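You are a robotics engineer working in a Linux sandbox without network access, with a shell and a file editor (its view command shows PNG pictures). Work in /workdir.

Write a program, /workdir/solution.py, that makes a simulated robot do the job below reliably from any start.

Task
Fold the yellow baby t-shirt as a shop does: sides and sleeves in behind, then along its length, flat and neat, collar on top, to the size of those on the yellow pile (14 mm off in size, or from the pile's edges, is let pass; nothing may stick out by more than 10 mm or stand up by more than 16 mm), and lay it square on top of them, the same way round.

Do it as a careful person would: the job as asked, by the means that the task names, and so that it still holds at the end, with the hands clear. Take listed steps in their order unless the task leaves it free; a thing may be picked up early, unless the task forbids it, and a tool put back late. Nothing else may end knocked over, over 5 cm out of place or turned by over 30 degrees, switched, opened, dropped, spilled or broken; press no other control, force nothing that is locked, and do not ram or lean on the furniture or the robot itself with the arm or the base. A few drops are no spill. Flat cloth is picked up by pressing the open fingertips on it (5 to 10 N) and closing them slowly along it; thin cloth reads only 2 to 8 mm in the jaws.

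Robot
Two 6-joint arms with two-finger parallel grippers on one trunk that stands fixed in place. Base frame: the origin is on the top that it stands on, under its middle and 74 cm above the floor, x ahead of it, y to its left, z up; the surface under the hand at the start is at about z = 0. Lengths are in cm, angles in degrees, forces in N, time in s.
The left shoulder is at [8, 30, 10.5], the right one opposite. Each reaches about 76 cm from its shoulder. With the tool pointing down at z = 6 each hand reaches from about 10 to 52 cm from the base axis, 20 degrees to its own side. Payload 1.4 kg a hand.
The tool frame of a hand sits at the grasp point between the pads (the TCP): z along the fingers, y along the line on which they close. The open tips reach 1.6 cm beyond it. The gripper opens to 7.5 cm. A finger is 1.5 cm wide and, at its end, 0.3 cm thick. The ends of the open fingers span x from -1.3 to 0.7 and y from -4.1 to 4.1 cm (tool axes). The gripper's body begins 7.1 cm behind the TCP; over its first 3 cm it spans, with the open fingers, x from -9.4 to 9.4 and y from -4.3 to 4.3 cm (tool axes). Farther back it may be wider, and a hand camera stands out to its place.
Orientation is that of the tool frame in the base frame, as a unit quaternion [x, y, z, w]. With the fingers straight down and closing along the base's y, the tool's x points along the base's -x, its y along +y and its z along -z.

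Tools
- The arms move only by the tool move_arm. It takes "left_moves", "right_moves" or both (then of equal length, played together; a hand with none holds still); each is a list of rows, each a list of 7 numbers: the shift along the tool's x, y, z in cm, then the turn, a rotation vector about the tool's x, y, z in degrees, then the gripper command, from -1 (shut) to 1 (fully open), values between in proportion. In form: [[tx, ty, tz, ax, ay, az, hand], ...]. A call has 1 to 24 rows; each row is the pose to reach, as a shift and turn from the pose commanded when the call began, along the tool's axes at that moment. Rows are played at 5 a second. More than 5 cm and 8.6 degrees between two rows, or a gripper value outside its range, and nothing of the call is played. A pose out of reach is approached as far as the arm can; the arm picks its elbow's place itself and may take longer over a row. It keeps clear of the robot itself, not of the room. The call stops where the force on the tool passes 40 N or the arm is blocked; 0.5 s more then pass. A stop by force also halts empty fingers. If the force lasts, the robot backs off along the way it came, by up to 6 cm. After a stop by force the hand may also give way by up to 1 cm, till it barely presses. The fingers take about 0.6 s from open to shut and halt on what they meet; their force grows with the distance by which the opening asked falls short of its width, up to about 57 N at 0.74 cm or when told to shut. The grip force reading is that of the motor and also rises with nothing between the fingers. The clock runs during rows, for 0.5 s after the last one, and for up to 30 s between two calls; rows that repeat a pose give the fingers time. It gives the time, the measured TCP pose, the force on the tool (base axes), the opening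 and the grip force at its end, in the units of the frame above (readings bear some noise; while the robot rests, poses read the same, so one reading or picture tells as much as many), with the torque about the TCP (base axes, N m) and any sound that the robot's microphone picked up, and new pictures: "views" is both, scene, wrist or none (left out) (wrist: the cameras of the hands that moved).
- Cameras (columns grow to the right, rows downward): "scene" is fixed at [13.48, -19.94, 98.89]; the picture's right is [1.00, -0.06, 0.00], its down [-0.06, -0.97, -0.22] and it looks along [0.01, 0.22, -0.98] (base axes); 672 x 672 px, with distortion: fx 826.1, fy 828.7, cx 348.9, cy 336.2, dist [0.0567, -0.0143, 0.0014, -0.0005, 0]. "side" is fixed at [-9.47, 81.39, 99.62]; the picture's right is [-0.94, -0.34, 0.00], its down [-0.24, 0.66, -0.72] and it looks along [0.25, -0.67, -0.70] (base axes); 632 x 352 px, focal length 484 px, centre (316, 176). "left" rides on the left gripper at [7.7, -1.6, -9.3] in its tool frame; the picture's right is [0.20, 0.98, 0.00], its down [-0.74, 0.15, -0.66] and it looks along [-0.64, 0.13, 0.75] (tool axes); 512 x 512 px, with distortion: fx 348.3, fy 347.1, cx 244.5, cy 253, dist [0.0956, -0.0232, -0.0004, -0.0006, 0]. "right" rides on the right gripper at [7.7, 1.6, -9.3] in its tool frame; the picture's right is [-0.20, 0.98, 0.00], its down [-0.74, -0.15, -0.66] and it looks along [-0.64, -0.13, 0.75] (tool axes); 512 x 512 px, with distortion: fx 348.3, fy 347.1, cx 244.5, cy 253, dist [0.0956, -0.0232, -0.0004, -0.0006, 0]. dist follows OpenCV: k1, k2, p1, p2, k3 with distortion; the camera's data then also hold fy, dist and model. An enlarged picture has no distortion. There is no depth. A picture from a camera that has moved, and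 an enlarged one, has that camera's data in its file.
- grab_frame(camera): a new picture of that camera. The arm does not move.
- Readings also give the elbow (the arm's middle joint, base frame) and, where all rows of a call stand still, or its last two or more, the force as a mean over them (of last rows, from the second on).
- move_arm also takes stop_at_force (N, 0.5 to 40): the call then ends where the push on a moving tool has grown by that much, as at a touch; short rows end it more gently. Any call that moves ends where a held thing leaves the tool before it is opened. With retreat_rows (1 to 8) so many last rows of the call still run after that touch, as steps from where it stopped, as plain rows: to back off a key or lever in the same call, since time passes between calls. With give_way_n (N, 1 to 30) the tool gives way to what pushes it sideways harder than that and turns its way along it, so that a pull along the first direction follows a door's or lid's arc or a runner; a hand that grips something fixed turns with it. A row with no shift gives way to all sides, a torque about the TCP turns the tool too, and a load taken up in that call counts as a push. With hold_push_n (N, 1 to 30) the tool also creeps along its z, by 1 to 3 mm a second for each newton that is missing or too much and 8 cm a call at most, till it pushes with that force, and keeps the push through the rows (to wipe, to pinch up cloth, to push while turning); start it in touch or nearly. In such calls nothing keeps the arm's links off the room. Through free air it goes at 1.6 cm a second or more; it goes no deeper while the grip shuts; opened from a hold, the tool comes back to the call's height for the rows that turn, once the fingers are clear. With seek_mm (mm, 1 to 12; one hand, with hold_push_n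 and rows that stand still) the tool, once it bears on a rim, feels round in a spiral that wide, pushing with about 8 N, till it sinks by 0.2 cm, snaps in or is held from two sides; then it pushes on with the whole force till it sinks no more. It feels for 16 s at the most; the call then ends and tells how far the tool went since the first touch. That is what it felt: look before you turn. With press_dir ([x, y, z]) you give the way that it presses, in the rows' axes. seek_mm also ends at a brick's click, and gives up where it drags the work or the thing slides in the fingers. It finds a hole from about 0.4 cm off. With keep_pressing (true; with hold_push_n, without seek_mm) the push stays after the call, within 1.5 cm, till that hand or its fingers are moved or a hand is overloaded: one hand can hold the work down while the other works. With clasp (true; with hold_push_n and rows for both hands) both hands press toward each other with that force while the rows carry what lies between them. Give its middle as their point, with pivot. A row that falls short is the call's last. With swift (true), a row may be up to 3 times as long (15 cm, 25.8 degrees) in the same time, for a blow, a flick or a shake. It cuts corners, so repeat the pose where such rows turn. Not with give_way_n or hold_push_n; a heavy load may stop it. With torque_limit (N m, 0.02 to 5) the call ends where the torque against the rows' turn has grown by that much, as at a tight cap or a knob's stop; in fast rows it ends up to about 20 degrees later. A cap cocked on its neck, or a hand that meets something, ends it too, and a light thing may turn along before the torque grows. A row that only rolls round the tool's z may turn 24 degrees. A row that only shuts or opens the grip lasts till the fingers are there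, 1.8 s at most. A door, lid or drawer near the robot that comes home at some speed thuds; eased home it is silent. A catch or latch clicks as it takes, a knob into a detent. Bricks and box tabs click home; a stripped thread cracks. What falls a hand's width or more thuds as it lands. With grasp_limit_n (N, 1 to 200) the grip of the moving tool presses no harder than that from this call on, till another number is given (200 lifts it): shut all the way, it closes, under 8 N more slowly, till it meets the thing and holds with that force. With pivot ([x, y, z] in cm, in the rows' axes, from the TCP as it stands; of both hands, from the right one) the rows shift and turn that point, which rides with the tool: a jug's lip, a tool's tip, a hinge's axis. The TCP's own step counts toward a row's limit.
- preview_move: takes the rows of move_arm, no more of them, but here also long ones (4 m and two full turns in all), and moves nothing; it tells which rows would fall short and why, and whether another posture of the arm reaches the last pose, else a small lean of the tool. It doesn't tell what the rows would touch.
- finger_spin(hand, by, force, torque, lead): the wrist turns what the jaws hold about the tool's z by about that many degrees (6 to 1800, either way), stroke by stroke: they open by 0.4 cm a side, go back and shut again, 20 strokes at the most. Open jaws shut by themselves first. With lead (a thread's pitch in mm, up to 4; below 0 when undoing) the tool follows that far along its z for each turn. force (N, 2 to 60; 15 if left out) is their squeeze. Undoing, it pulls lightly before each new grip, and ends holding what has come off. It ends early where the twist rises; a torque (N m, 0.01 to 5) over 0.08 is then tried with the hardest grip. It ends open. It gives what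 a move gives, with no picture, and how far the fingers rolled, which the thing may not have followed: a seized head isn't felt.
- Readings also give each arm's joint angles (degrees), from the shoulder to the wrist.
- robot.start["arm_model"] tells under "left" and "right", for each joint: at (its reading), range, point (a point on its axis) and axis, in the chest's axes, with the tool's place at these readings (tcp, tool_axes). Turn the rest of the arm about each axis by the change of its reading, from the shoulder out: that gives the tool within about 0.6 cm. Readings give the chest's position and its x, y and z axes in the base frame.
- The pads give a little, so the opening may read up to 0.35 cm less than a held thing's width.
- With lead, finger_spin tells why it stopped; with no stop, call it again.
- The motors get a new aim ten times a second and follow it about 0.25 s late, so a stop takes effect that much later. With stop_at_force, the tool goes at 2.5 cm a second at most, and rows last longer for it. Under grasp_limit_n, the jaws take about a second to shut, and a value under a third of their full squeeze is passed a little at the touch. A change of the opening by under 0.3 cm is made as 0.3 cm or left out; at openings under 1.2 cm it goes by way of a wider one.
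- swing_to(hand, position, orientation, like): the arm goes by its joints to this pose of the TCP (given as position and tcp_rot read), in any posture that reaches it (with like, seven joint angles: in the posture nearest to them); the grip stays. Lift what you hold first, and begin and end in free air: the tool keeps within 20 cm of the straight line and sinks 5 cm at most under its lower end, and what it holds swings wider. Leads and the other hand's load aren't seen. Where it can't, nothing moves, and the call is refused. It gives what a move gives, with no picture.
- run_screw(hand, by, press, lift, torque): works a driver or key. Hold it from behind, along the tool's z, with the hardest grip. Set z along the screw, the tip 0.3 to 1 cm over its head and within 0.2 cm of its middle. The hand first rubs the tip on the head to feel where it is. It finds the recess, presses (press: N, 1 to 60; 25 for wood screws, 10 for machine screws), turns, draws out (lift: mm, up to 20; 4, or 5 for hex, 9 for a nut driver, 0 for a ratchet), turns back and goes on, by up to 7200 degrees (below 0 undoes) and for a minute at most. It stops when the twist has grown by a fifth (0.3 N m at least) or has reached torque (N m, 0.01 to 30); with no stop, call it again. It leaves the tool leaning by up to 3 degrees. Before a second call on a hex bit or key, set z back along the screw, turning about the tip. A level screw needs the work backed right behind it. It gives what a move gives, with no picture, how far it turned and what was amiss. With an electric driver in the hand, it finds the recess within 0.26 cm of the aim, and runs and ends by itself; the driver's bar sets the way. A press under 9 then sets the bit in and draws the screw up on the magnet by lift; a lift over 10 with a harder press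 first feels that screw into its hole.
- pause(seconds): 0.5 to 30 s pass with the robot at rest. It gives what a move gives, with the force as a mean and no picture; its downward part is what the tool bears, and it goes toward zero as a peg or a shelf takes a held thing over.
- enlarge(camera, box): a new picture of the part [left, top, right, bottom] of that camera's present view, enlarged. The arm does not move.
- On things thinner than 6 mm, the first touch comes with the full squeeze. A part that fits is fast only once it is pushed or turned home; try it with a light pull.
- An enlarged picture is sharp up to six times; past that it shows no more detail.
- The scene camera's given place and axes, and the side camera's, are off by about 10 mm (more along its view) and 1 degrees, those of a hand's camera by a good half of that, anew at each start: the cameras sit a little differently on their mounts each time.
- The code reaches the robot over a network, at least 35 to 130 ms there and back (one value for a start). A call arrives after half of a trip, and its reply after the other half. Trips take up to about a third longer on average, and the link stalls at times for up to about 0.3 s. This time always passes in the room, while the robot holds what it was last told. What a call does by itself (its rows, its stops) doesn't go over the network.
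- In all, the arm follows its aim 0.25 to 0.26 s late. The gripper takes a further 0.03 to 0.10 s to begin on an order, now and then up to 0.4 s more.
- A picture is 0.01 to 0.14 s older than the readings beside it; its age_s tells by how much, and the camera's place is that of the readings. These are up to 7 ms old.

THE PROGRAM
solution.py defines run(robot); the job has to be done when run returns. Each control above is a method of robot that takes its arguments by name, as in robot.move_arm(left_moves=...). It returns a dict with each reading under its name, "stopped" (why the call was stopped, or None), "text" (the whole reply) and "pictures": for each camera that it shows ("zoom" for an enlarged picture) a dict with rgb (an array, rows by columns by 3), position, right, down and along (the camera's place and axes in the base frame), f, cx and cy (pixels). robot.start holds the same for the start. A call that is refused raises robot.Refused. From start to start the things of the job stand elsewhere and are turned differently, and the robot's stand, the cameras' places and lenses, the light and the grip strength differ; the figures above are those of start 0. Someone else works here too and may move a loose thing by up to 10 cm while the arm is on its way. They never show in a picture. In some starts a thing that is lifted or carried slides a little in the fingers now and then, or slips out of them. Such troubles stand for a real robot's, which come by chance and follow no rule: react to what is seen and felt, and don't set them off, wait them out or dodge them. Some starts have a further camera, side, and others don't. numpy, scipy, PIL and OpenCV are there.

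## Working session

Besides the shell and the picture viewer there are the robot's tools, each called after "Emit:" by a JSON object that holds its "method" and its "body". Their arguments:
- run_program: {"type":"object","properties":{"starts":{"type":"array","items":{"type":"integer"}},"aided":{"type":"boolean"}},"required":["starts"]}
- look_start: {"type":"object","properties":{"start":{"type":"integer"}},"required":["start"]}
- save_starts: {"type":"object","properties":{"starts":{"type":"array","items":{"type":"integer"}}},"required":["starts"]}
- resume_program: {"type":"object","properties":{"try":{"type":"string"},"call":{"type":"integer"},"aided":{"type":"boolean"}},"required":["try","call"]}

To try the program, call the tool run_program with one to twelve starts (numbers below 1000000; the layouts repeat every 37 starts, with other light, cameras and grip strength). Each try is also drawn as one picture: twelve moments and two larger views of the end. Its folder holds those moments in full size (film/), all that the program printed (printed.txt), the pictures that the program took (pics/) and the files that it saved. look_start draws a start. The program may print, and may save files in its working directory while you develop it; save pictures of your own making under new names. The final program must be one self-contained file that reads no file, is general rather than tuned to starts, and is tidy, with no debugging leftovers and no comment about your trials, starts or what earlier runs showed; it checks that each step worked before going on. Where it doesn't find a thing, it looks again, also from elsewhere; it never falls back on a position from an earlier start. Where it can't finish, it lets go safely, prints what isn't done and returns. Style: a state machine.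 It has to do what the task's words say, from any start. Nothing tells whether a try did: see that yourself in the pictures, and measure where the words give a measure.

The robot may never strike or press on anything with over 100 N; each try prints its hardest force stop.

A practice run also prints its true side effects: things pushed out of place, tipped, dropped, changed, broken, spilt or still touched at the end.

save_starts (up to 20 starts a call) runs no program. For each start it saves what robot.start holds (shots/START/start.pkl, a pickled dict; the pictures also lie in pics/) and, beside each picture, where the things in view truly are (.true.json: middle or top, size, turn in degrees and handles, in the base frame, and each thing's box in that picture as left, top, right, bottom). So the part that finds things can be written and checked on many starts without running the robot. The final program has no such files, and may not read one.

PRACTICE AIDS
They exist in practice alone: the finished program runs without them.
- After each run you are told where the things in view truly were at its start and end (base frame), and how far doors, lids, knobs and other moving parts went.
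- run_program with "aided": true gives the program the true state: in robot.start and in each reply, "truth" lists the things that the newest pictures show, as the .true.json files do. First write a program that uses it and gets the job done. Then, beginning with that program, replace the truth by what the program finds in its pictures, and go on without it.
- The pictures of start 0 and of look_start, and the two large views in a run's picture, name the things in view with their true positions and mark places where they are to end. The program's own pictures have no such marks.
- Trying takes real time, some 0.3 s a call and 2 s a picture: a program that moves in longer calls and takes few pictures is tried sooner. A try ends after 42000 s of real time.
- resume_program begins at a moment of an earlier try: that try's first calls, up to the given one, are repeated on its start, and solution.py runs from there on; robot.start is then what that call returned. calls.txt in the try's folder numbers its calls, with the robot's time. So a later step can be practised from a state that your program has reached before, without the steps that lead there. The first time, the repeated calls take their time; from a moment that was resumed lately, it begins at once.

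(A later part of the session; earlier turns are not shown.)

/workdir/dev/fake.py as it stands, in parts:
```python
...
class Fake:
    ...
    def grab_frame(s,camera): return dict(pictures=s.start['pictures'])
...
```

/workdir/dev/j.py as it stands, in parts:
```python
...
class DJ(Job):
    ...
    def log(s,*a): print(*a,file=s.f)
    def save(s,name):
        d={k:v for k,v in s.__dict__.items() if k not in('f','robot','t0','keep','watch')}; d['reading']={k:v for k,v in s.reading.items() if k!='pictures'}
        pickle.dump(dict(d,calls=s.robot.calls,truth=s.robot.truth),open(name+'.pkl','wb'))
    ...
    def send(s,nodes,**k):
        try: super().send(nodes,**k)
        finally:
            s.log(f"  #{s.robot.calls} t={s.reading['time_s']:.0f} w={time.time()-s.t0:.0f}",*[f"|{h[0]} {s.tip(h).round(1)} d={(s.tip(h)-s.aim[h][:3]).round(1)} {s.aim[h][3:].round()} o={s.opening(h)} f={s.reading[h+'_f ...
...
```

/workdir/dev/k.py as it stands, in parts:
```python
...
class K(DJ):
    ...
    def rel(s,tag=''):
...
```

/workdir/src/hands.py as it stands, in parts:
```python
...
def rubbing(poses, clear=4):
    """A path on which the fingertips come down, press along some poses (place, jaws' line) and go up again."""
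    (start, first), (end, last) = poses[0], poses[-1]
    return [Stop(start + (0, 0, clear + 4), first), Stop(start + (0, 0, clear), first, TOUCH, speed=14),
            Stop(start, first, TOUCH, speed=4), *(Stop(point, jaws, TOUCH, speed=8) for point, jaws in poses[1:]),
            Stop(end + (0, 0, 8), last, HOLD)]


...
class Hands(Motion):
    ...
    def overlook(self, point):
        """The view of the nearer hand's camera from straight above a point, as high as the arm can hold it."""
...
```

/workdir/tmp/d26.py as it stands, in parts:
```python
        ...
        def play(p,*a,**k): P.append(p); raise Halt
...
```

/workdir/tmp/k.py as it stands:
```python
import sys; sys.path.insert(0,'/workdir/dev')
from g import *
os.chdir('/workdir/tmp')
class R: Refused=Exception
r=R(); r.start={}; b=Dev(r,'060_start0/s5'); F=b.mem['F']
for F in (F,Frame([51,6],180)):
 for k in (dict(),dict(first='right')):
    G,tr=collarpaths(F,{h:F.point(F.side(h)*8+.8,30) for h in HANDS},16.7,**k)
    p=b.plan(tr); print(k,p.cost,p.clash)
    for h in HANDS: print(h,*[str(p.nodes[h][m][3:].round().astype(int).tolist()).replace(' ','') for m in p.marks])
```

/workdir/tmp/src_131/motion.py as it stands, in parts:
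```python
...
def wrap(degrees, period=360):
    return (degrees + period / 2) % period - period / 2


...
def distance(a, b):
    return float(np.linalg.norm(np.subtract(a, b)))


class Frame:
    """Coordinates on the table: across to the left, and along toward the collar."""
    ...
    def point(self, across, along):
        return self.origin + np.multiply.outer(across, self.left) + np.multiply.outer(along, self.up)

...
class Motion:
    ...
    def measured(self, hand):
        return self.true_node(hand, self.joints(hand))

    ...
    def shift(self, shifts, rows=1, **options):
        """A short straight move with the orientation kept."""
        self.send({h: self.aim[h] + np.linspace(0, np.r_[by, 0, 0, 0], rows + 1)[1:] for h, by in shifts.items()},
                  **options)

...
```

View /workdir/tmp/a.jpg

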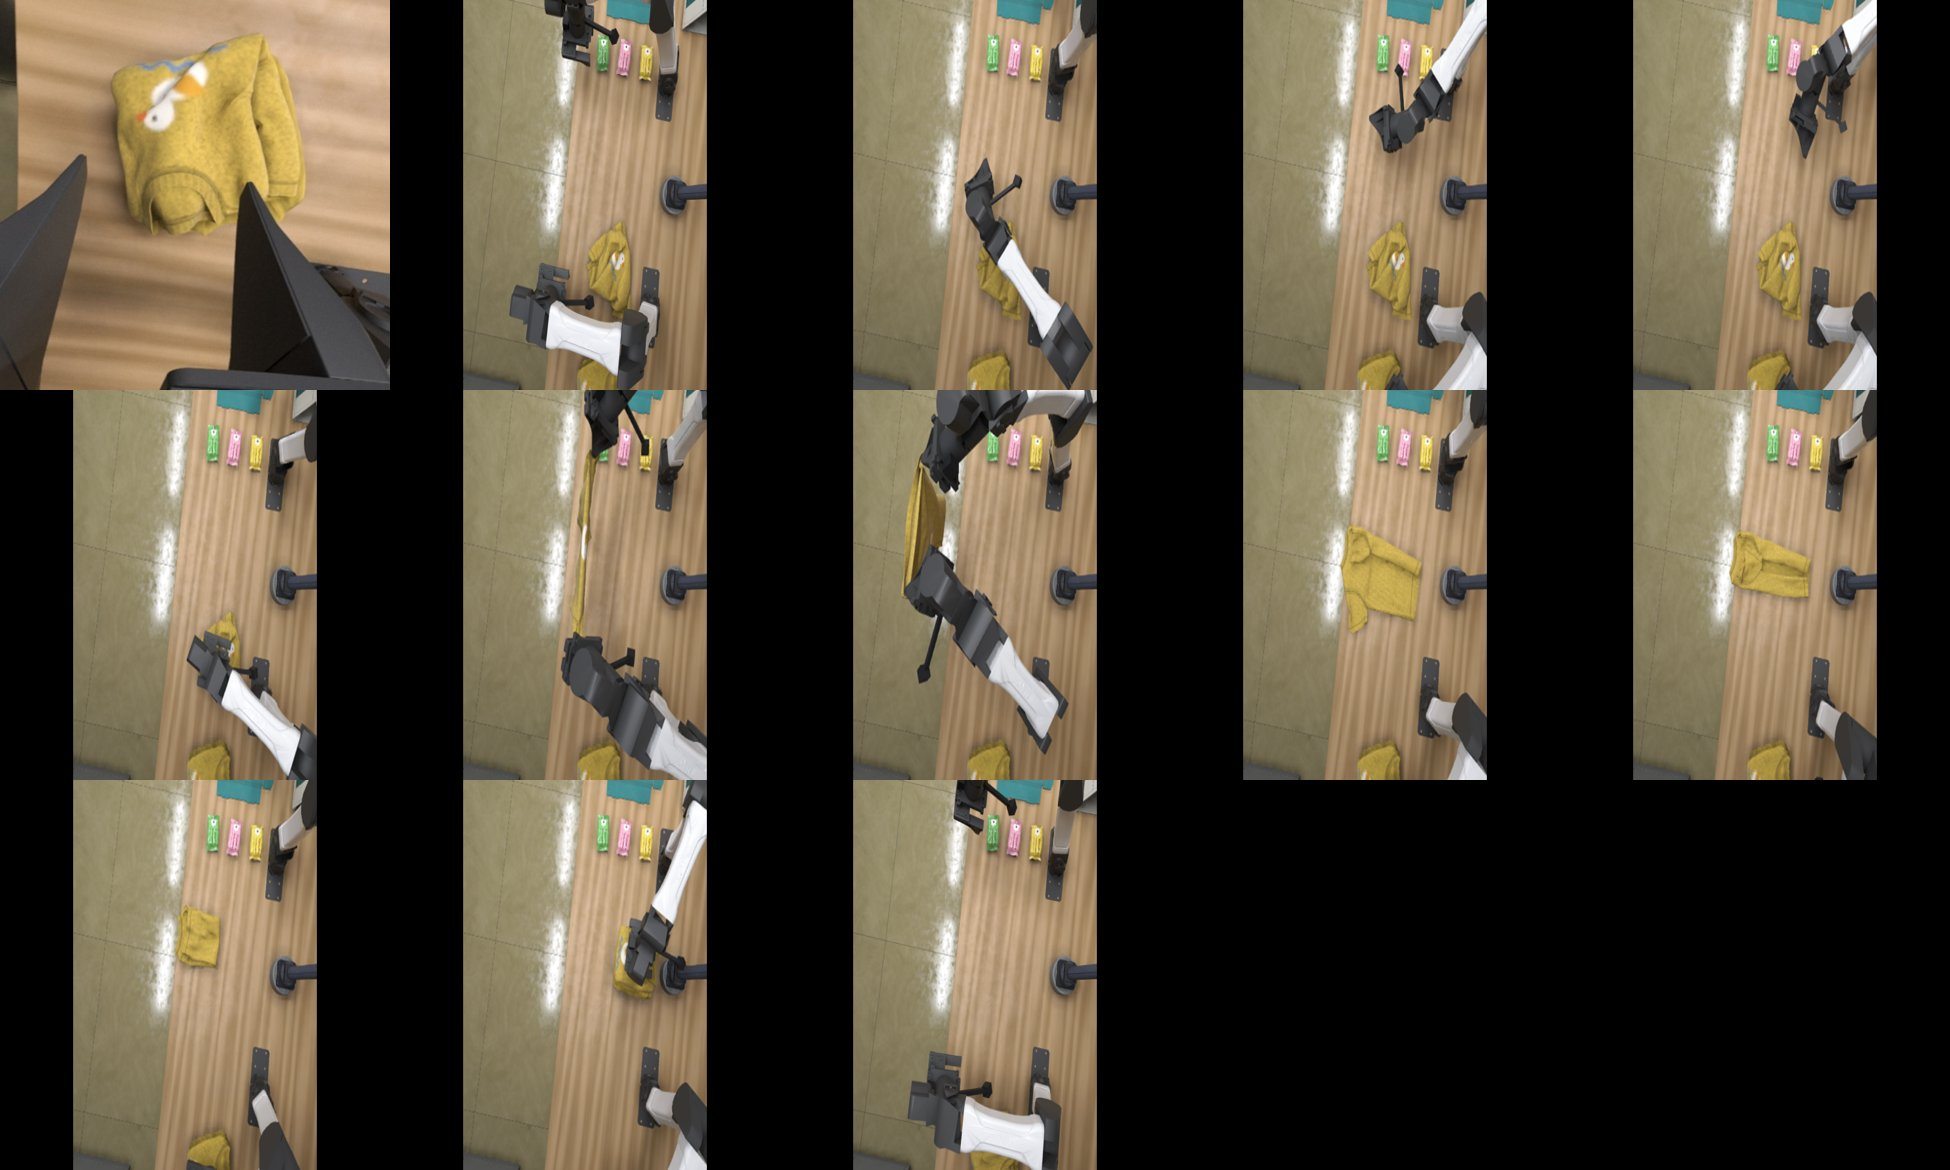

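```bash
cd /workdir; grep -n "def push" -A48 tmp/sol_119.py | cut -c1-170; grep -n "def put_back" -A32 tmp/sol_119.py | cut -c1-170; for r in runs/13[01]_start*; do echo -n "$r: "; awk '/STATE fetch_pile/{f=1} /STATE stack/{f=0} f' $r/log.txt | grep -E "\[ ?[0-9.-]+ +[0-9.-]+ +[4-6]\.[0-9 ]\]" | head -2 | tail -1| sed 's/.*|//' | cut -c1-110; echo; done | grep .
```

```text
1053:def pushed(frame, side, push):
1054-    """The frames that a pile goes through when it is pushed toward one side: so far, aslant, and in two bends."""
1055-    length, slant, *bends = push
1056-    turns = np.repeat(bends, 4) * length / 8
1057-    angles = frame.angle + np.cumsum(turns)
1058-    places = frame.origin + np.cumsum(heading(angles - turns / 2 + side + slant), 0) * length / 8
1059-    return [frame] + [Frame(*pose) for pose in zip(places, angles)]
1060-
1061-
1062:def pushing(frames, side, slant=0, squeeze=0):
1063-    """A path on which two leaning fingertips follow the lowest shirt of a pile through some frames, toward one side."""
1064-    behind = PILE_HALF[1 - int(side) // 90 % 2] - .6
1065-    aside = np.clip(-(behind + 1.5) * np.tan(np.radians(slant)), -3.5, 3.5)
1066-
1067-    def stop(frame, back, height, firm, speed):
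1068-        way = Frame(frame.origin, frame.angle + side)
1069-        return Stop(at(way.point(aside, -behind - back), height), way.angle + 90, firm, PUSH_LEAN * way.up, speed)
1070-
1071-    first, last = frames[0], frames[-1]
1072-    return [stop(first, 6.5, 15, FREE, 22), stop(first, 6, 7, SQUARE, 22), stop(first, 5, 1, SQUARE, 12),
1073-            *(stop(frame, -squeeze, 1, SQUARE, 7) for frame in frames),
1074-            stop(last, 5, 1.6, SQUARE, 10), stop(last, 6.5, 8, EXACT, 22), stop(last, 6.5, 14, HOLD, 22)]
1075-
1076-
1077-def foot_gaps(frames):
1078-    """How far a pile stays from each of the robot's feet in each of some frames."""
1079-    return np.linalg.norm(np.maximum(np.abs([f.local(FEET[:, :2]) for f in frames]) - PILE_HALF, 0), axis=-1) - FEET[:, 2]
1080-
1081-
1082-def first_pushes(start, goal):
1083-    """The best ways to begin pushing a pile to a goal, clear of the robot's feet: (side, slant, frames).
1084-
1085-    The wrists cannot lean toward the robot, so the pile gets nearer to it only by slanted pushes.
1086-    """
1087-    def misses(pushes, sides):
1088-        frame, terms = start, []
1089-        for side, push in zip(sides, pushes.reshape(-1, 4)):
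1090-            frames = pushed(frame, side, push)
1091-            hand = np.array([f.origin - 17 * heading(f.angle + side) for f in frames])
1092-            room = np.linalg.norm(hand[:, None] - FEET[:, :2], axis=-1) - FEET[:, 2] - 5
1093-            terms += [np.maximum(1 - foot_gaps(frames), 0).ravel(), np.minimum(room, 0).ravel() * min(push[0], 3) / 6,
1094-                      push / [40, 60, 4, 4]]
1095-            frame = frames[-1]
1096-        return np.concatenate([frame.origin - goal.origin, [wrap(frame.angle - goal.angle) / 7], *terms])
1097-
1098-    usable, routes = [side for side in (0, 90, 180, 270) if heading(start.angle + side)[0] > -.7], []
1099-    for sides in [(a,) for a in usable] + [(a, b) for a in usable for b in usable if abs(a - b) != 180]:
1100-        lengths = [(goal.origin - start.origin) @ heading(start.angle + side) / sides.count(side) for side in sides]
1101-        slant = np.clip(3 * start.origin[0] - 39, 10, 24)
1102-        most = np.array([36, slant, 1.4, 1.4, 36, 24, 1.4, 1.4])[:4 * len(sides)]
1103-        fit = optimize.least_squares(misses, np.c_[np.clip(lengths, 2, 30), np.zeros((len(sides), 3))].ravel(),
1104-                                     args=(sides,), max_nfev=20, x_scale=most, bounds=(-most * (most < 36), most))
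1105-        if fit.x[0] > 1 and fit.cost < (misses(0 * fit.x, sides) ** 2).sum() / 2 - 1:
1106-            routes.append((fit.cost + 2 * len(sides) - .02 * fit.x[0], sides[0], fit.x[1], pushed(start, sides[0], fit.x[:4])))
1107-    routes.sort(key=lambda route: route[0])
1108-    return [route[1:] for route in routes if route[0] < routes[0][0] + 3]
1109-
1110-
--
1281:    def push(self, side, slant, frames):
1282-        """Push a pile through some frames, or as far along them as a hand can go; returns the frame reached."""
1283-        for last in range(len(frames) - 1, 1, -3):
1284-            plan = min((self.plan({h: pushing(frames[:last + 1], side, slant)}) for h in HANDS), key=lambda plan: plan.cost)
1285-            if plan.clash < 0 and plan.cost < 90:
1286-                self.play(plan, opening=WIDE)
1287-                return frames[last]
1288-        return None
1289-
1290-    def slide(self, start, goal):
1291-        """Slide a pile toward the robot between both hands, to a goal or nearly; returns the frame reached."""
1292-        for short, turned in ((0, 1), (2, .7)) if goal.origin[0] < start.origin[0] - 3 else ():
1293-            way, turn = goal.origin + (short, 0) - start.origin, turned * wrap(goal.angle - start.angle)
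1294-            frames = [Frame(start.origin + share * way, start.angle + share * turn) for share in np.linspace(0, 1, 7)]
1295-            plan = self.plan({h: pushing(frames, -90 * start.side(h), squeeze=SQUEEZE) for h in HANDS})
1296-            if foot_gaps(frames).min() > -.5 and plan.clash < 0 and plan.cost < 150:
1297-                self.play(plan, opening=WIDE)
1298-                return frames[-1]
1299-        return None
1300-
1301-    def pressing(self, frame, spots, floor):
1302-        """A plan for one hand that comes down at each of some places in a frame, or as near as the pole lets it."""
1303-        points = frame.point(*np.transpose(spots))
1304-        points[:, 0] = np.maximum(points[:, 0], 12)
1305-        hand = min(HANDS, key=lambda h: abs(distance(self.arm[h].base, points.mean(0)) - 30))
1306-        path = [Stop(at(points[0], floor + 8), frame.angle + 90)]
1307-        for point in points:
1308-            path += [Stop(at(point, floor + height), frame.angle + 90, TOUCH, speed=speed)
1309-                     for height, speed in ((4.5, 22), (0, 10), (-.05, 3), (4.5, 22))]
1310-        return self.plan({hand: path})
1311-
1312-    def pat(self, frame, spots, floor, opening):
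1313-        """Press cloth flat with two fingertips."""
1314-        self.play(self.pressing(frame, spots, floor), opening=opening)
1315-
1316-    def stretch(self, frame, spots, floor):
1317-        """Draw slack out of cloth by spreading two pressing fingertips on it."""
1318-        plan = self.pressing(frame, spots, floor)
1319-        for i in range(len(spots)):
1320-            self.play(plan, 4 * i + 2, opening=4.2)
1321-            self.shift({h: (0, 0, 0) for h in plan.nodes}, rows=2, opening=WIDE, over=2)
1322-            self.play(plan, 4 * i + 4)
1323-
1324-    def lower(self, place):
1325-        """Bring any cloth that hangs from the fingers down to the table, with the hands no farther apart."""
1326-        if aloft := [h for h in HANDS if self.grip[h] < .5 and self.aim[h][2] > 4]:
1327-            half = np.clip(distance(self.tip("left"), self.tip("right")) / 2 - .5, 5, 10) * (len(aloft) - 1)
1328-            ends = {h: np.clip(place, (20, -6), (32, 6)) + (0, half * SIDE[h]) for h in aloft}
1329-            paths = {h: [Stop(at(end + (4, 0), 20)), Stop(at(end, 3), speed=12)] for h, end in ends.items()}
1893:    def put_back(self):
1894-        """Push the pile back to its place, one push at a time; each further push has to be more needed."""
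1895-        if self.pile_moved:
1896-            self.find_pile()
1897-        off = max(distance(self.pile.origin, self.home.origin) / 5, abs(wrap(self.home.angle - self.pile.angle)) / 30)
1898-        self.park()
1899-        pile, self.pile = self.pile, None
1900-        try:
1901-            if off > .45 + .08 * self.pushes:
1902-                self.pile_moved = True
1903-                reached = self.slide(pile, self.home) or next(
1904-                    filter(None, (self.push(*push) for push in first_pushes(pile, self.home))), None)
1905-                if reached:
1906-                    pile, self.pushes = reached, self.pushes + 1
1907-                    return self.put_back
1908-        finally:
1909-            self.pile = pile
1910-        if off > .9:
1911-            raise Trouble("the pile cannot be pushed to its place")
1912-        self.pushes = 0
1913-        return self.finish if self.stacked else self.survey
1914-
1915-    def finish(self):
1916-        """Hold the hands clear."""
1917-        self.go({h: [Stop(CLEAR * [1, SIDE[h], 1])] for h in HANDS}, opening=WIDE)
1918-
1919-    def start_over(self):
1920-        """Clear the table for folding the shirt anew."""
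1921-        self.fresh_starts += 1
1922-        if self.fresh_starts > MOST_FRESH_STARTS:
1923-            return self.give_up
1924-        self.troubles.clear()
1925-        self.hangs, self.layings, self.strokes, self.pushes, self.doubtful = 0, 0, MOST_STROKES + 1, 0, True
runs/130_start11: l [16.8 -0.2  5.5] d=[-0.2  1.8  0.9] [-31.   0.   0.] o=7.49 f=4.7
runs/130_start13: l [16.8 -0.2  5.9] d=[-0.4  0.8  1.3] [-8.  0.  0.] o=7.48 f=4.5
runs/130_start14: l [16.7  0.2  5.7] d=[-0.5  1.2  1.1] [-30.   0.   0.] o=7.49 f=5.5
runs/130_start27: r [38.3  1.3  5.7] d=[-0.1 -1.1  1.5] [-9.  8.  0.] o=7.5 f=4.0
runs/130_start30: l [16.7  0.3  5.8] d=[-0.2  0.5  1.1] [-4.  0.  0.] o=7.47 f=5.1
runs/130_start34: r [38.2  0.6  5.7] d=[-0.1 -0.6  1.5] [-9.  0.  0.] o=7.49 f=0.8
runs/131_start15: 
runs/131_start18: l [16.5  0.1  5.4] d=[-0.4  1.6  2.7] [-4.  0.  0.] o=7.44 f=13.8
runs/131_start19: l [16.1 -0.8  5.8] d=[-1.8  3.4  3.1] [-44.   0.   0.] o=7.45 f=12.1
runs/131_start41: 
runs/131_start43: l [16.1  0.5  5.6] d=[-1.8  3.   2.9] [-19.   0.   0.] o=7.45 f=12.2
runs/131_start48: 
runs/131_start68: r [38.3  1.3  5.4] d=[ 0.3 -1.1  3.1] [-20.   0.   0.] o=7.47 f=8.3
runs/131_start7: l [16.2  0.   5.4] d=[-1.6  2.7  2.6] [-25.   0.   0.] o=7.46 f=11.3
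runs/131_start71: r [38.2  1.2  5.3] d=[ 0.  -1.3  3. ] [-36.   0.   0.] o=7.49 f=12.5
runs/131_start75: l [16.3 -0.3  5.5] d=[-1.5  2.5  2.8] [-25.   0.   0.] o=7.45 f=10.3
runs/131_start76: r [38.4  1.8  5.3] d=[-0.2 -0.9  3. ] [7. 0. 0.] o=7.51 f=12.4
runs/131_start94: r [38.3  1.3  5.3] d=[ 0.2 -1.2  3. ] [-13.   0.   0.] o=7.5 f=11.0
```

```bash
cd /workdir; rm -rf tmp/var; mkdir -p tmp/var; cat > solution.py <<'E'
import sys; sys.path.insert(0,'/workdir/dev')
from k import *
def nextvar():
    for i in range(99):
        try: os.mkdir(f'/workdir/tmp/var/{i}'); return i
        except FileExistsError: pass
def run(robot):
    v=nextvar(); b=K(robot,'131_start75/put_back_206'); b.n=0; b.log('VAR',v)
    pile=Frame((16.1,-1.1),177); b.pile=None; h='left'
    press,jaws,op,along,across=[(12,90,7.5,0,0),(12,0,7.5,0,0),(12,90,7.5,-5,0),(6,90,7.5,0,0),(14,90,0,0,0)][v]
    p0=pile.point(across,along); way=[p0+np.array([6,19])*s for s in np.linspace(0,1,5)]
    tips=[at(p,6.7-GIVE*press*distance(p,b.arm[h].base)) for p in way]
    plan=b.plan({h:rubbing([(t,pile.angle+jaws) for t in tips],10.7-tips[0][2])})
    if v==0:
        for i in range(2,7):
            b.play(plan,i,opening=op); b.n+=1; cv2.imwrite(f'p{b.n:02d}.jpg',robot.grab_frame(camera=h)['pictures'][h]['rgb'][...,::-1])
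    else: b.play(plan,-2,opening=op)
    slack=wrap(b.measured(h)-b.aim[h])*(MOST_LAG>0); b.send({h:b.aim[h]+np.linspace(0,slack,4)[1:]})
    b.shift({h:(0,0,8)},rows=3); b.pile=Frame(pile.origin+(5,16),177); b.overlook(b.pile.origin); b.rel('after')
E
```

```text
(no output)
```

Emit:
{"method": "resume_program", "body": {"try": "131_start75", "call": 206, "aided": true}}

```text
start 75: the program ran to its end; ended at 539 s after 15 calls; force stops 0; side effects: tee pile was pushed out of place; picture: runs/136_start75/film.png
truly, at the start (base frame, cm): yellow baby t-shirt middle [22.8, 23.2, 1.7], its own corners (two of the hem, then the upper outer ends) [[19.9, 20.0, 0.2], [23.9, 21.1, 0.2], [19.3, 32.7, 0.2], [30.1, 21.1, 1.2]], the middle of its top edge [21.3, 14.6, 0.3], 35% lying open; aloe sample pack middle [34.5, -34.5, 1.2], turned 94.0 degrees; rose sample pack middle [25.0, -34.5, 1.2], turned 85.0 degrees; teal sample box inner wall middle [25.0, -48.2, 0.2], turned to -0.0 degrees (shut 90.0, open 0.0); camomile sample pack middle [15.5, -34.5, 1.2], turned 92.0 degrees; teal sample box wall top middle [25.0, -50.9, 0.2], turned to -0.0 degrees (shut 90.0, open 0.0); folded baby t-shirt middle [23.5, 52.0, 5.0], turned 106.0 degrees; folded baby t-shirt middle [23.1, 52.1, 3.0], turned 107.0 degrees; folded baby t-shirt middle [22.7, 51.4, 1.0], turned 105.0 degrees; teal sample box front wall middle [25.0, -53.7, 0.2], turned to -0.0 degrees (shut 90.0, open 0.0)
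truly, at the end (base frame, cm): yellow baby t-shirt middle [21.7, 11.9, 7.2], its own corners (two of the hem, then the upper outer ends) [[15.8, 6.0, 6.7], [15.8, 13.5, 7.2], [17.8, 9.1, 6.5], [17.2, 16.1, 7.3]], the middle of its top edge [13.3, 14.5, 7.1], 26% lying open; teal sample box right front ear middle [12.4, -53.6, 0.2], turned to -0.0 degrees (shut 90.0, open 0.0); folded baby t-shirt middle [20.2, 10.2, 5.0], turned 90.0 degrees; folded baby t-shirt middle [19.7, 10.8, 3.0], turned 92.0 degrees; teal sample box wall top middle [25.0, -50.9, 0.2], turned to -0.0 degrees (shut 90.0, open 0.0); teal sample box inner wall middle [25.0, -48.2, 0.2], turned to -0.0 degrees (shut 90.0, open 0.0); teal sample box front wall middle [25.0, -53.7, 0.2], turned to -0.0 degrees (shut 90.0, open 0.0); folded baby t-shirt middle [19.3, 10.2, 1.0], turned 89.0 degrees; camomile sample pack middle [15.5, -34.5, 1.2], turned 92.0 degrees; teal sample box right side middle [12.4, -64.8, 0.2], turned to 0.0 degrees (shut 90.0, open 0.0); rose sample pack middle [25.0, -34.5, 1.2], turned 85.0 degrees; teal sample box middle [25.0, -64.8, 0.2], turned -180.0 degrees; teal sample box left front ear middle [37.6, -53.6, 0.2], turned to -0.0 degrees (shut 90.0, open 0.0); aloe sample pack middle [34.5, -34.5, 1.2], turned 94.0 degrees; teal sample box right back ear middle [12.4, -75.9, 0.2], turned to 0.0 degrees (shut 90.0, open 0.0); teal sample box left side middle [37.6, -64.8, 0.2], turned to 0.0 degrees (shut 90.0, open 0.0)
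truly, parts that move: teal sample box inner wall turns from 90 (shut) to 0 (open) degrees: -0 at the start, -0 to -0 on the way, -0 at the end; teal sample box wall top turns from 90 (shut) to 0 (open) degrees: -0 at the start, -0 to -0 on the way, -0 at the end; teal sample box front wall turns from 90 (shut) to 0 (open) degrees: -0 at the start, -0 to -0 on the way, -0 at the end; teal sample box right front ear turns from 90 (shut) to 0 (open) degrees: -0 at the start, -0 to -0 on the way, -0 at the end; teal sample box left front ear turns from 90 (shut) to 0 (open) degrees: -0 at the start, -0 to -0 on the way, -0 at the end; teal sample box right side turns from 90 (shut) to 0 (open) degrees: 0 at the start, 0 to 0 on the way, 0 at the end; teal sample box right back ear turns from 90 (shut) to 0 (open) degrees: 0 at the start, 0 to 0 on the way, 0 at the end; teal sample box left side turns from 90 (shut) to 0 (open) degrees: 0 at the start, 0 to 0 on the way, 0 at the end
```

Emit:
{"method": "resume_program", "body": {"try": "131_start75", "call": 206, "aided": true}}

```text
start 75: the program ran to its end; ended at 539 s after 7 calls; force stops 0; side effects: tee pile was pushed out of place; picture: runs/137_start75/film.png
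truly, at the start (base frame, cm): yellow baby t-shirt middle [22.8, 23.2, 1.7], its own corners (two of the hem, then the upper outer ends) [[19.9, 20.0, 0.2], [23.9, 21.1, 0.2], [19.3, 32.7, 0.2], [30.1, 21.1, 1.2]], the middle of its top edge [21.3, 14.6, 0.3], 35% lying open; aloe sample pack middle [34.5, -34.5, 1.2], turned 94.0 degrees; rose sample pack middle [25.0, -34.5, 1.2], turned 85.0 degrees; teal sample box inner wall middle [25.0, -48.2, 0.2], turned to -0.0 degrees (shut 90.0, open 0.0); camomile sample pack middle [15.5, -34.5, 1.2], turned 92.0 degrees; teal sample box wall top middle [25.0, -50.9, 0.2], turned to -0.0 degrees (shut 90.0, open 0.0); folded baby t-shirt middle [23.5, 52.0, 5.0], turned 106.0 degrees; folded baby t-shirt middle [23.1, 52.1, 3.0], turned 107.0 degrees; folded baby t-shirt middle [22.7, 51.4, 1.0], turned 105.0 degrees; teal sample box front wall middle [25.0, -53.7, 0.2], turned to -0.0 degrees (shut 90.0, open 0.0)
truly, at the end (base frame, cm): yellow baby t-shirt middle [23.1, 13.1, 7.3], its own corners (two of the hem, then the upper outer ends) [[17.7, 9.2, 6.7], [17.8, 15.3, 7.0], [18.9, 10.4, 7.1], [18.7, 17.1, 7.6]], the middle of its top edge [14.2, 14.4, 6.2], 27% lying open; folded baby t-shirt middle [22.3, 14.3, 5.0], turned 88.0 degrees; teal sample box right front ear middle [12.4, -53.6, 0.2], turned to -0.0 degrees (shut 90.0, open 0.0); folded baby t-shirt middle [22.2, 15.3, 3.0], turned 89.0 degrees; teal sample box wall top middle [25.0, -50.9, 0.2], turned to -0.0 degrees (shut 90.0, open 0.0); teal sample box inner wall middle [25.0, -48.2, 0.2], turned to -0.0 degrees (shut 90.0, open 0.0); teal sample box front wall middle [25.0, -53.7, 0.2], turned to -0.0 degrees (shut 90.0, open 0.0);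 folded baby t-shirt middle [21.6, 14.8, 1.0], turned 86.0 degrees; camomile sample pack middle [15.5, -34.5, 1.2], turned 92.0 degrees; teal sample box right side middle [12.4, -64.8, 0.2], turned to 0.0 degrees (shut 90.0, open 0.0); rose sample pack middle [25.0, -34.5, 1.2], turned 85.0 degrees; teal sample box middle [25.0, -64.8, 0.2], turned -180.0 degrees; teal sample box left front ear middle [37.6, -53.6, 0.2], turned to -0.0 degrees (shut 90.0, open 0.0); aloe sample pack middle [34.5, -34.5, 1.2], turned 94.0 degrees; teal sample box right back ear middle [12.4, -75.9, 0.2], turned to 0.0 degrees (shut 90.0, open 0.0); teal sample box left side middle [37.6, -64.8, 0.2], turned to 0.0 degrees (shut 90.0, open 0.0)
truly, parts that move: teal sample box inner wall turns from 90 (shut) to 0 (open) degrees: -0 at the start, -0 to -0 on the way, -0 at the end; teal sample box wall top turns from 90 (shut) to 0 (open) degrees: -0 at the start, -0 to -0 on the way, -0 at the end; teal sample box front wall turns from 90 (shut) to 0 (open) degrees: -0 at the start, -0 to -0 on the way, -0 at the end; teal sample box right front ear turns from 90 (shut) to 0 (open) degrees: -0 at the start, -0 to -0 on the way, -0 at the end; teal sample box left front ear turns from 90 (shut) to 0 (open) degrees: -0 at the start, -0 to -0 on the way, -0 at the end; teal sample box right side turns from 90 (shut) to 0 (open) degrees: 0 at the start, 0 to 0 on the way, 0 at the end; teal sample box right back ear turns from 90 (shut) to 0 (open) degrees: 0 at the start, 0 to 0 on the way, 0 at the end; teal sample box left side turns from 90 (shut) to 0 (open) degrees: 0 at the start, 0 to 0 on the way, 0 at the end
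```

Emit:
{"method": "resume_program", "body": {"try": "131_start75", "call": 206, "aided": true}}

```text
start 75: the program ran to its end; ended at 537 s after 6 calls; force stops 0; side effects: tee pile was pushed out of place; picture: runs/138_start75/film.png
truly, at the start (base frame, cm): yellow baby t-shirt middle [22.8, 23.2, 1.7], its own corners (two of the hem, then the upper outer ends) [[19.9, 20.0, 0.2], [23.9, 21.1, 0.2], [19.3, 32.7, 0.2], [30.1, 21.1, 1.2]], the middle of its top edge [21.3, 14.6, 0.3], 35% lying open; aloe sample pack middle [34.5, -34.5, 1.2], turned 94.0 degrees; rose sample pack middle [25.0, -34.5, 1.2], turned 85.0 degrees; teal sample box inner wall middle [25.0, -48.2, 0.2], turned to -0.0 degrees (shut 90.0, open 0.0); camomile sample pack middle [15.5, -34.5, 1.2], turned 92.0 degrees; teal sample box wall top middle [25.0, -50.9, 0.2], turned to -0.0 degrees (shut 90.0, open 0.0); folded baby t-shirt middle [23.5, 52.0, 5.0], turned 106.0 degrees; folded baby t-shirt middle [23.1, 52.1, 3.0], turned 107.0 degrees; folded baby t-shirt middle [22.7, 51.4, 1.0], turned 105.0 degrees; teal sample box front wall middle [25.0, -53.7, 0.2], turned to -0.0 degrees (shut 90.0, open 0.0)
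truly, at the end (base frame, cm): yellow baby t-shirt middle [22.9, 13.8, 7.3], its own corners (two of the hem, then the upper outer ends) [[17.6, 9.6, 6.6], [17.3, 15.7, 7.1], [18.8, 10.9, 7.0], [18.2, 17.5, 7.8]], the middle of its top edge [14.1, 14.6, 6.6], 27% lying open; folded baby t-shirt middle [21.9, 14.9, 5.0], turned 91.0 degrees; teal sample box right front ear middle [12.4, -53.6, 0.2], turned to -0.0 degrees (shut 90.0, open 0.0); folded baby t-shirt middle [21.5, 15.6, 3.0], turned 92.0 degrees; teal sample box wall top middle [25.0, -50.9, 0.2], turned to -0.0 degrees (shut 90.0, open 0.0); teal sample box inner wall middle [25.0, -48.2, 0.2], turned to -0.0 degrees (shut 90.0, open 0.0); teal sample box front wall middle [25.0, -53.7, 0.2], turned to -0.0 degrees (shut 90.0, open 0.0); folded baby t-shirt middle [21.2, 15.1, 1.0], turned 90.0 degrees; camomile sample pack middle [15.5, -34.5, 1.2], turned 92.0 degrees; teal sample box right side middle [12.4, -64.8, 0.2], turned to 0.0 degrees (shut 90.0, open 0.0); rose sample pack middle [25.0, -34.5, 1.2], turned 85.0 degrees; teal sample box middle [25.0, -64.8, 0.2], turned -180.0 degrees; teal sample box left front ear middle [37.6, -53.6, 0.2], turned to -0.0 degrees (shut 90.0, open 0.0); aloe sample pack middle [34.5, -34.5, 1.2], turned 94.0 degrees; teal sample box right back ear middle [12.4, -75.9, 0.2], turned to 0.0 degrees (shut 90.0, open 0.0); teal sample box left side middle [37.6, -64.8, 0.2], turned to 0.0 degrees (shut 90.0, open 0.0)
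truly, parts that move: teal sample box inner wall turns from 90 (shut) to 0 (open) degrees: -0 at the start, -0 to -0 on the way, -0 at the end; teal sample box wall top turns from 90 (shut) to 0 (open) degrees: -0 at the start, -0 to -0 on the way, -0 at the end; teal sample box front wall turns from 90 (shut) to 0 (open) degrees: -0 at the start, -0 to -0 on the way, -0 at the end; teal sample box right front ear turns from 90 (shut) to 0 (open) degrees: -0 at the start, -0 to -0 on the way, -0 at the end; teal sample box left front ear turns from 90 (shut) to 0 (open) degrees: -0 at the start, -0 to -0 on the way, -0 at the end; teal sample box right side turns from 90 (shut) to 0 (open) degrees: 0 at the start, 0 to 0 on the way, 0 at the end; teal sample box right back ear turns from 90 (shut) to 0 (open) degrees: 0 at the start, 0 to 0 on the way, 0 at the end; teal sample box left side turns from 90 (shut) to 0 (open) degrees: 0 at the start, 0 to 0 on the way, 0 at the end
```

```bash
cd /workdir; cat > dev/last.py <<'E'
import sys,glob,re
from PIL import Image
runs=[g for r in sys.argv[1:] for g in glob.glob(f'runs/{r}_start*')]
fs=[f for r in runs for f in sorted(glob.glob(r+'/p*.jpg'))]
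for r in runs: print(r); print(''.join(l[:170] for l in open(r+'/log.txt') if 'plan' not in l and 'OVER' not in l))
W=330;C=min(6,len(fs))
im=Image.new('RGB',(W*C,W*((len(fs)+C-1)//C)))
for i,f in enumerate(fs): im.paste(Image.open(f).convert('RGB').resize((W,W)),(i%C*W,i//C*W))
im.save('tmp/a.jpg',quality=85)
E
python3 dev/last.py 136 137 138
```

```text
runs/136_start75
VAR 0
  #208 t=527 w=33 |l [16.1 -1.2  7. ] d=[ 0.  -0.1  2.5] [-3.  0.  0.] o=7.5 f=15.7
  #209 t=529 w=50 |l [17.2  0.5  7.3] d=[-0.4 -3.2  2.5] [-3.  0.  0.] o=7.45 f=14.4
  #210 t=530 w=70 |l [18.9  5.5  6.9] d=[-0.2 -2.9  1.9] [-3.  0.  0.] o=7.45 f=10.7
  #211 t=532 w=102 |l [20.6 10.9  6.7] d=[ 0.  -2.2  1.6] [-3.  0.  0.] o=7.47 f=9.8
  #212 t=533 w=133 |l [22.3 15.7  6.3] d=[ 0.2 -2.2  1. ] [-3.  0.  0.] o=7.5 f=6.8
  #213 t=534 w=151 |l [22.1 15.3  6.5] d=[-0.2 -0.4  1.2] [-3.  0.  0.] o=7.47 f=7.3
  #214 t=536 w=160 |l [22.2 15.5 13.4] d=[-0.1 -0.2  0. ] [-3.  0.  0.] o=7.5 f=-2.8
  #215 t=539 w=164 |l [23.4 14.1 18.6] d=[ 0.1  0.  -0.1] [ 88.   4. -28.] o=7.5 f=3.3
REL after pile [20.2, 10.2] 180 | mid -1.7,-1.5 n -4.3,6.9 c -8.0,-8.5 4.7,-8.6 -10.4,5.5 6.7,5.4 z 9.6 | low -0.6,0.5 0.0,0.9

runs/137_start75
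VAR 1
  #208 t=530 w=58 |l [22.6 14.4  6.9] d=[ 0.5 -3.5  1.6] [-93.   0.   0.] o=7.5 f=14.1
  #209 t=532 w=71 |l [22.6 14.   6.7] d=[-0.1 -0.4  1.4] [-92.   0.   0.] o=7.5 f=12.1
  #210 t=533 w=80 |l [22.6 14.3 13.2] d=[-0.1 -0.1 -0.2] [-92.   0.   0.] o=7.5 f=-2.7
  #212 t=539 w=86 |l [23.4 14.  18.8] d=[ 0.1 -0.1  0.1] [ 88.   4. -28.] o=7.5 f=1.3
REL after pile [22.3, 14.3] 178 | mid 1.2,-0.8 n 0.2,8.1 c -6.0,-8.0 7.8,-8.0 -6.3,7.0 8.2,6.6 z 9.4 | low -1.0,0.1 -0.5,0.7

runs/138_start75
VAR 2
  #208 t=530 w=79 |l [27.1 15.   7. ] d=[ 0.  -2.6  2. ] [-3.  0.  0.] o=7.45 f=12.0
  #209 t=532 w=96 |l [27.  14.6  6.8] d=[-0.1 -0.4  1.7] [-2.  0.  0.] o=7.5 f=11.2
  #210 t=533 w=109 |l [27.1 14.9 12.9] d=[-0.  -0.2 -0.1] [-2.  0.  0.] o=7.5 f=-2.8
  #211 t=536 w=113 |l [23.4 14.  18.8] d=[ 0.1 -0.1  0.1] [ 88.   4. -28.] o=7.5 f=2.0
REL after pile [21.9, 14.9] 181 | mid 1.1,-1.0 n 0.2,7.8 c -6.1,-8.1 7.7,-8.2 -6.2,6.9 8.1,6.4 z 9.3 | low -0.7,0.4 -0.2,0.7
```

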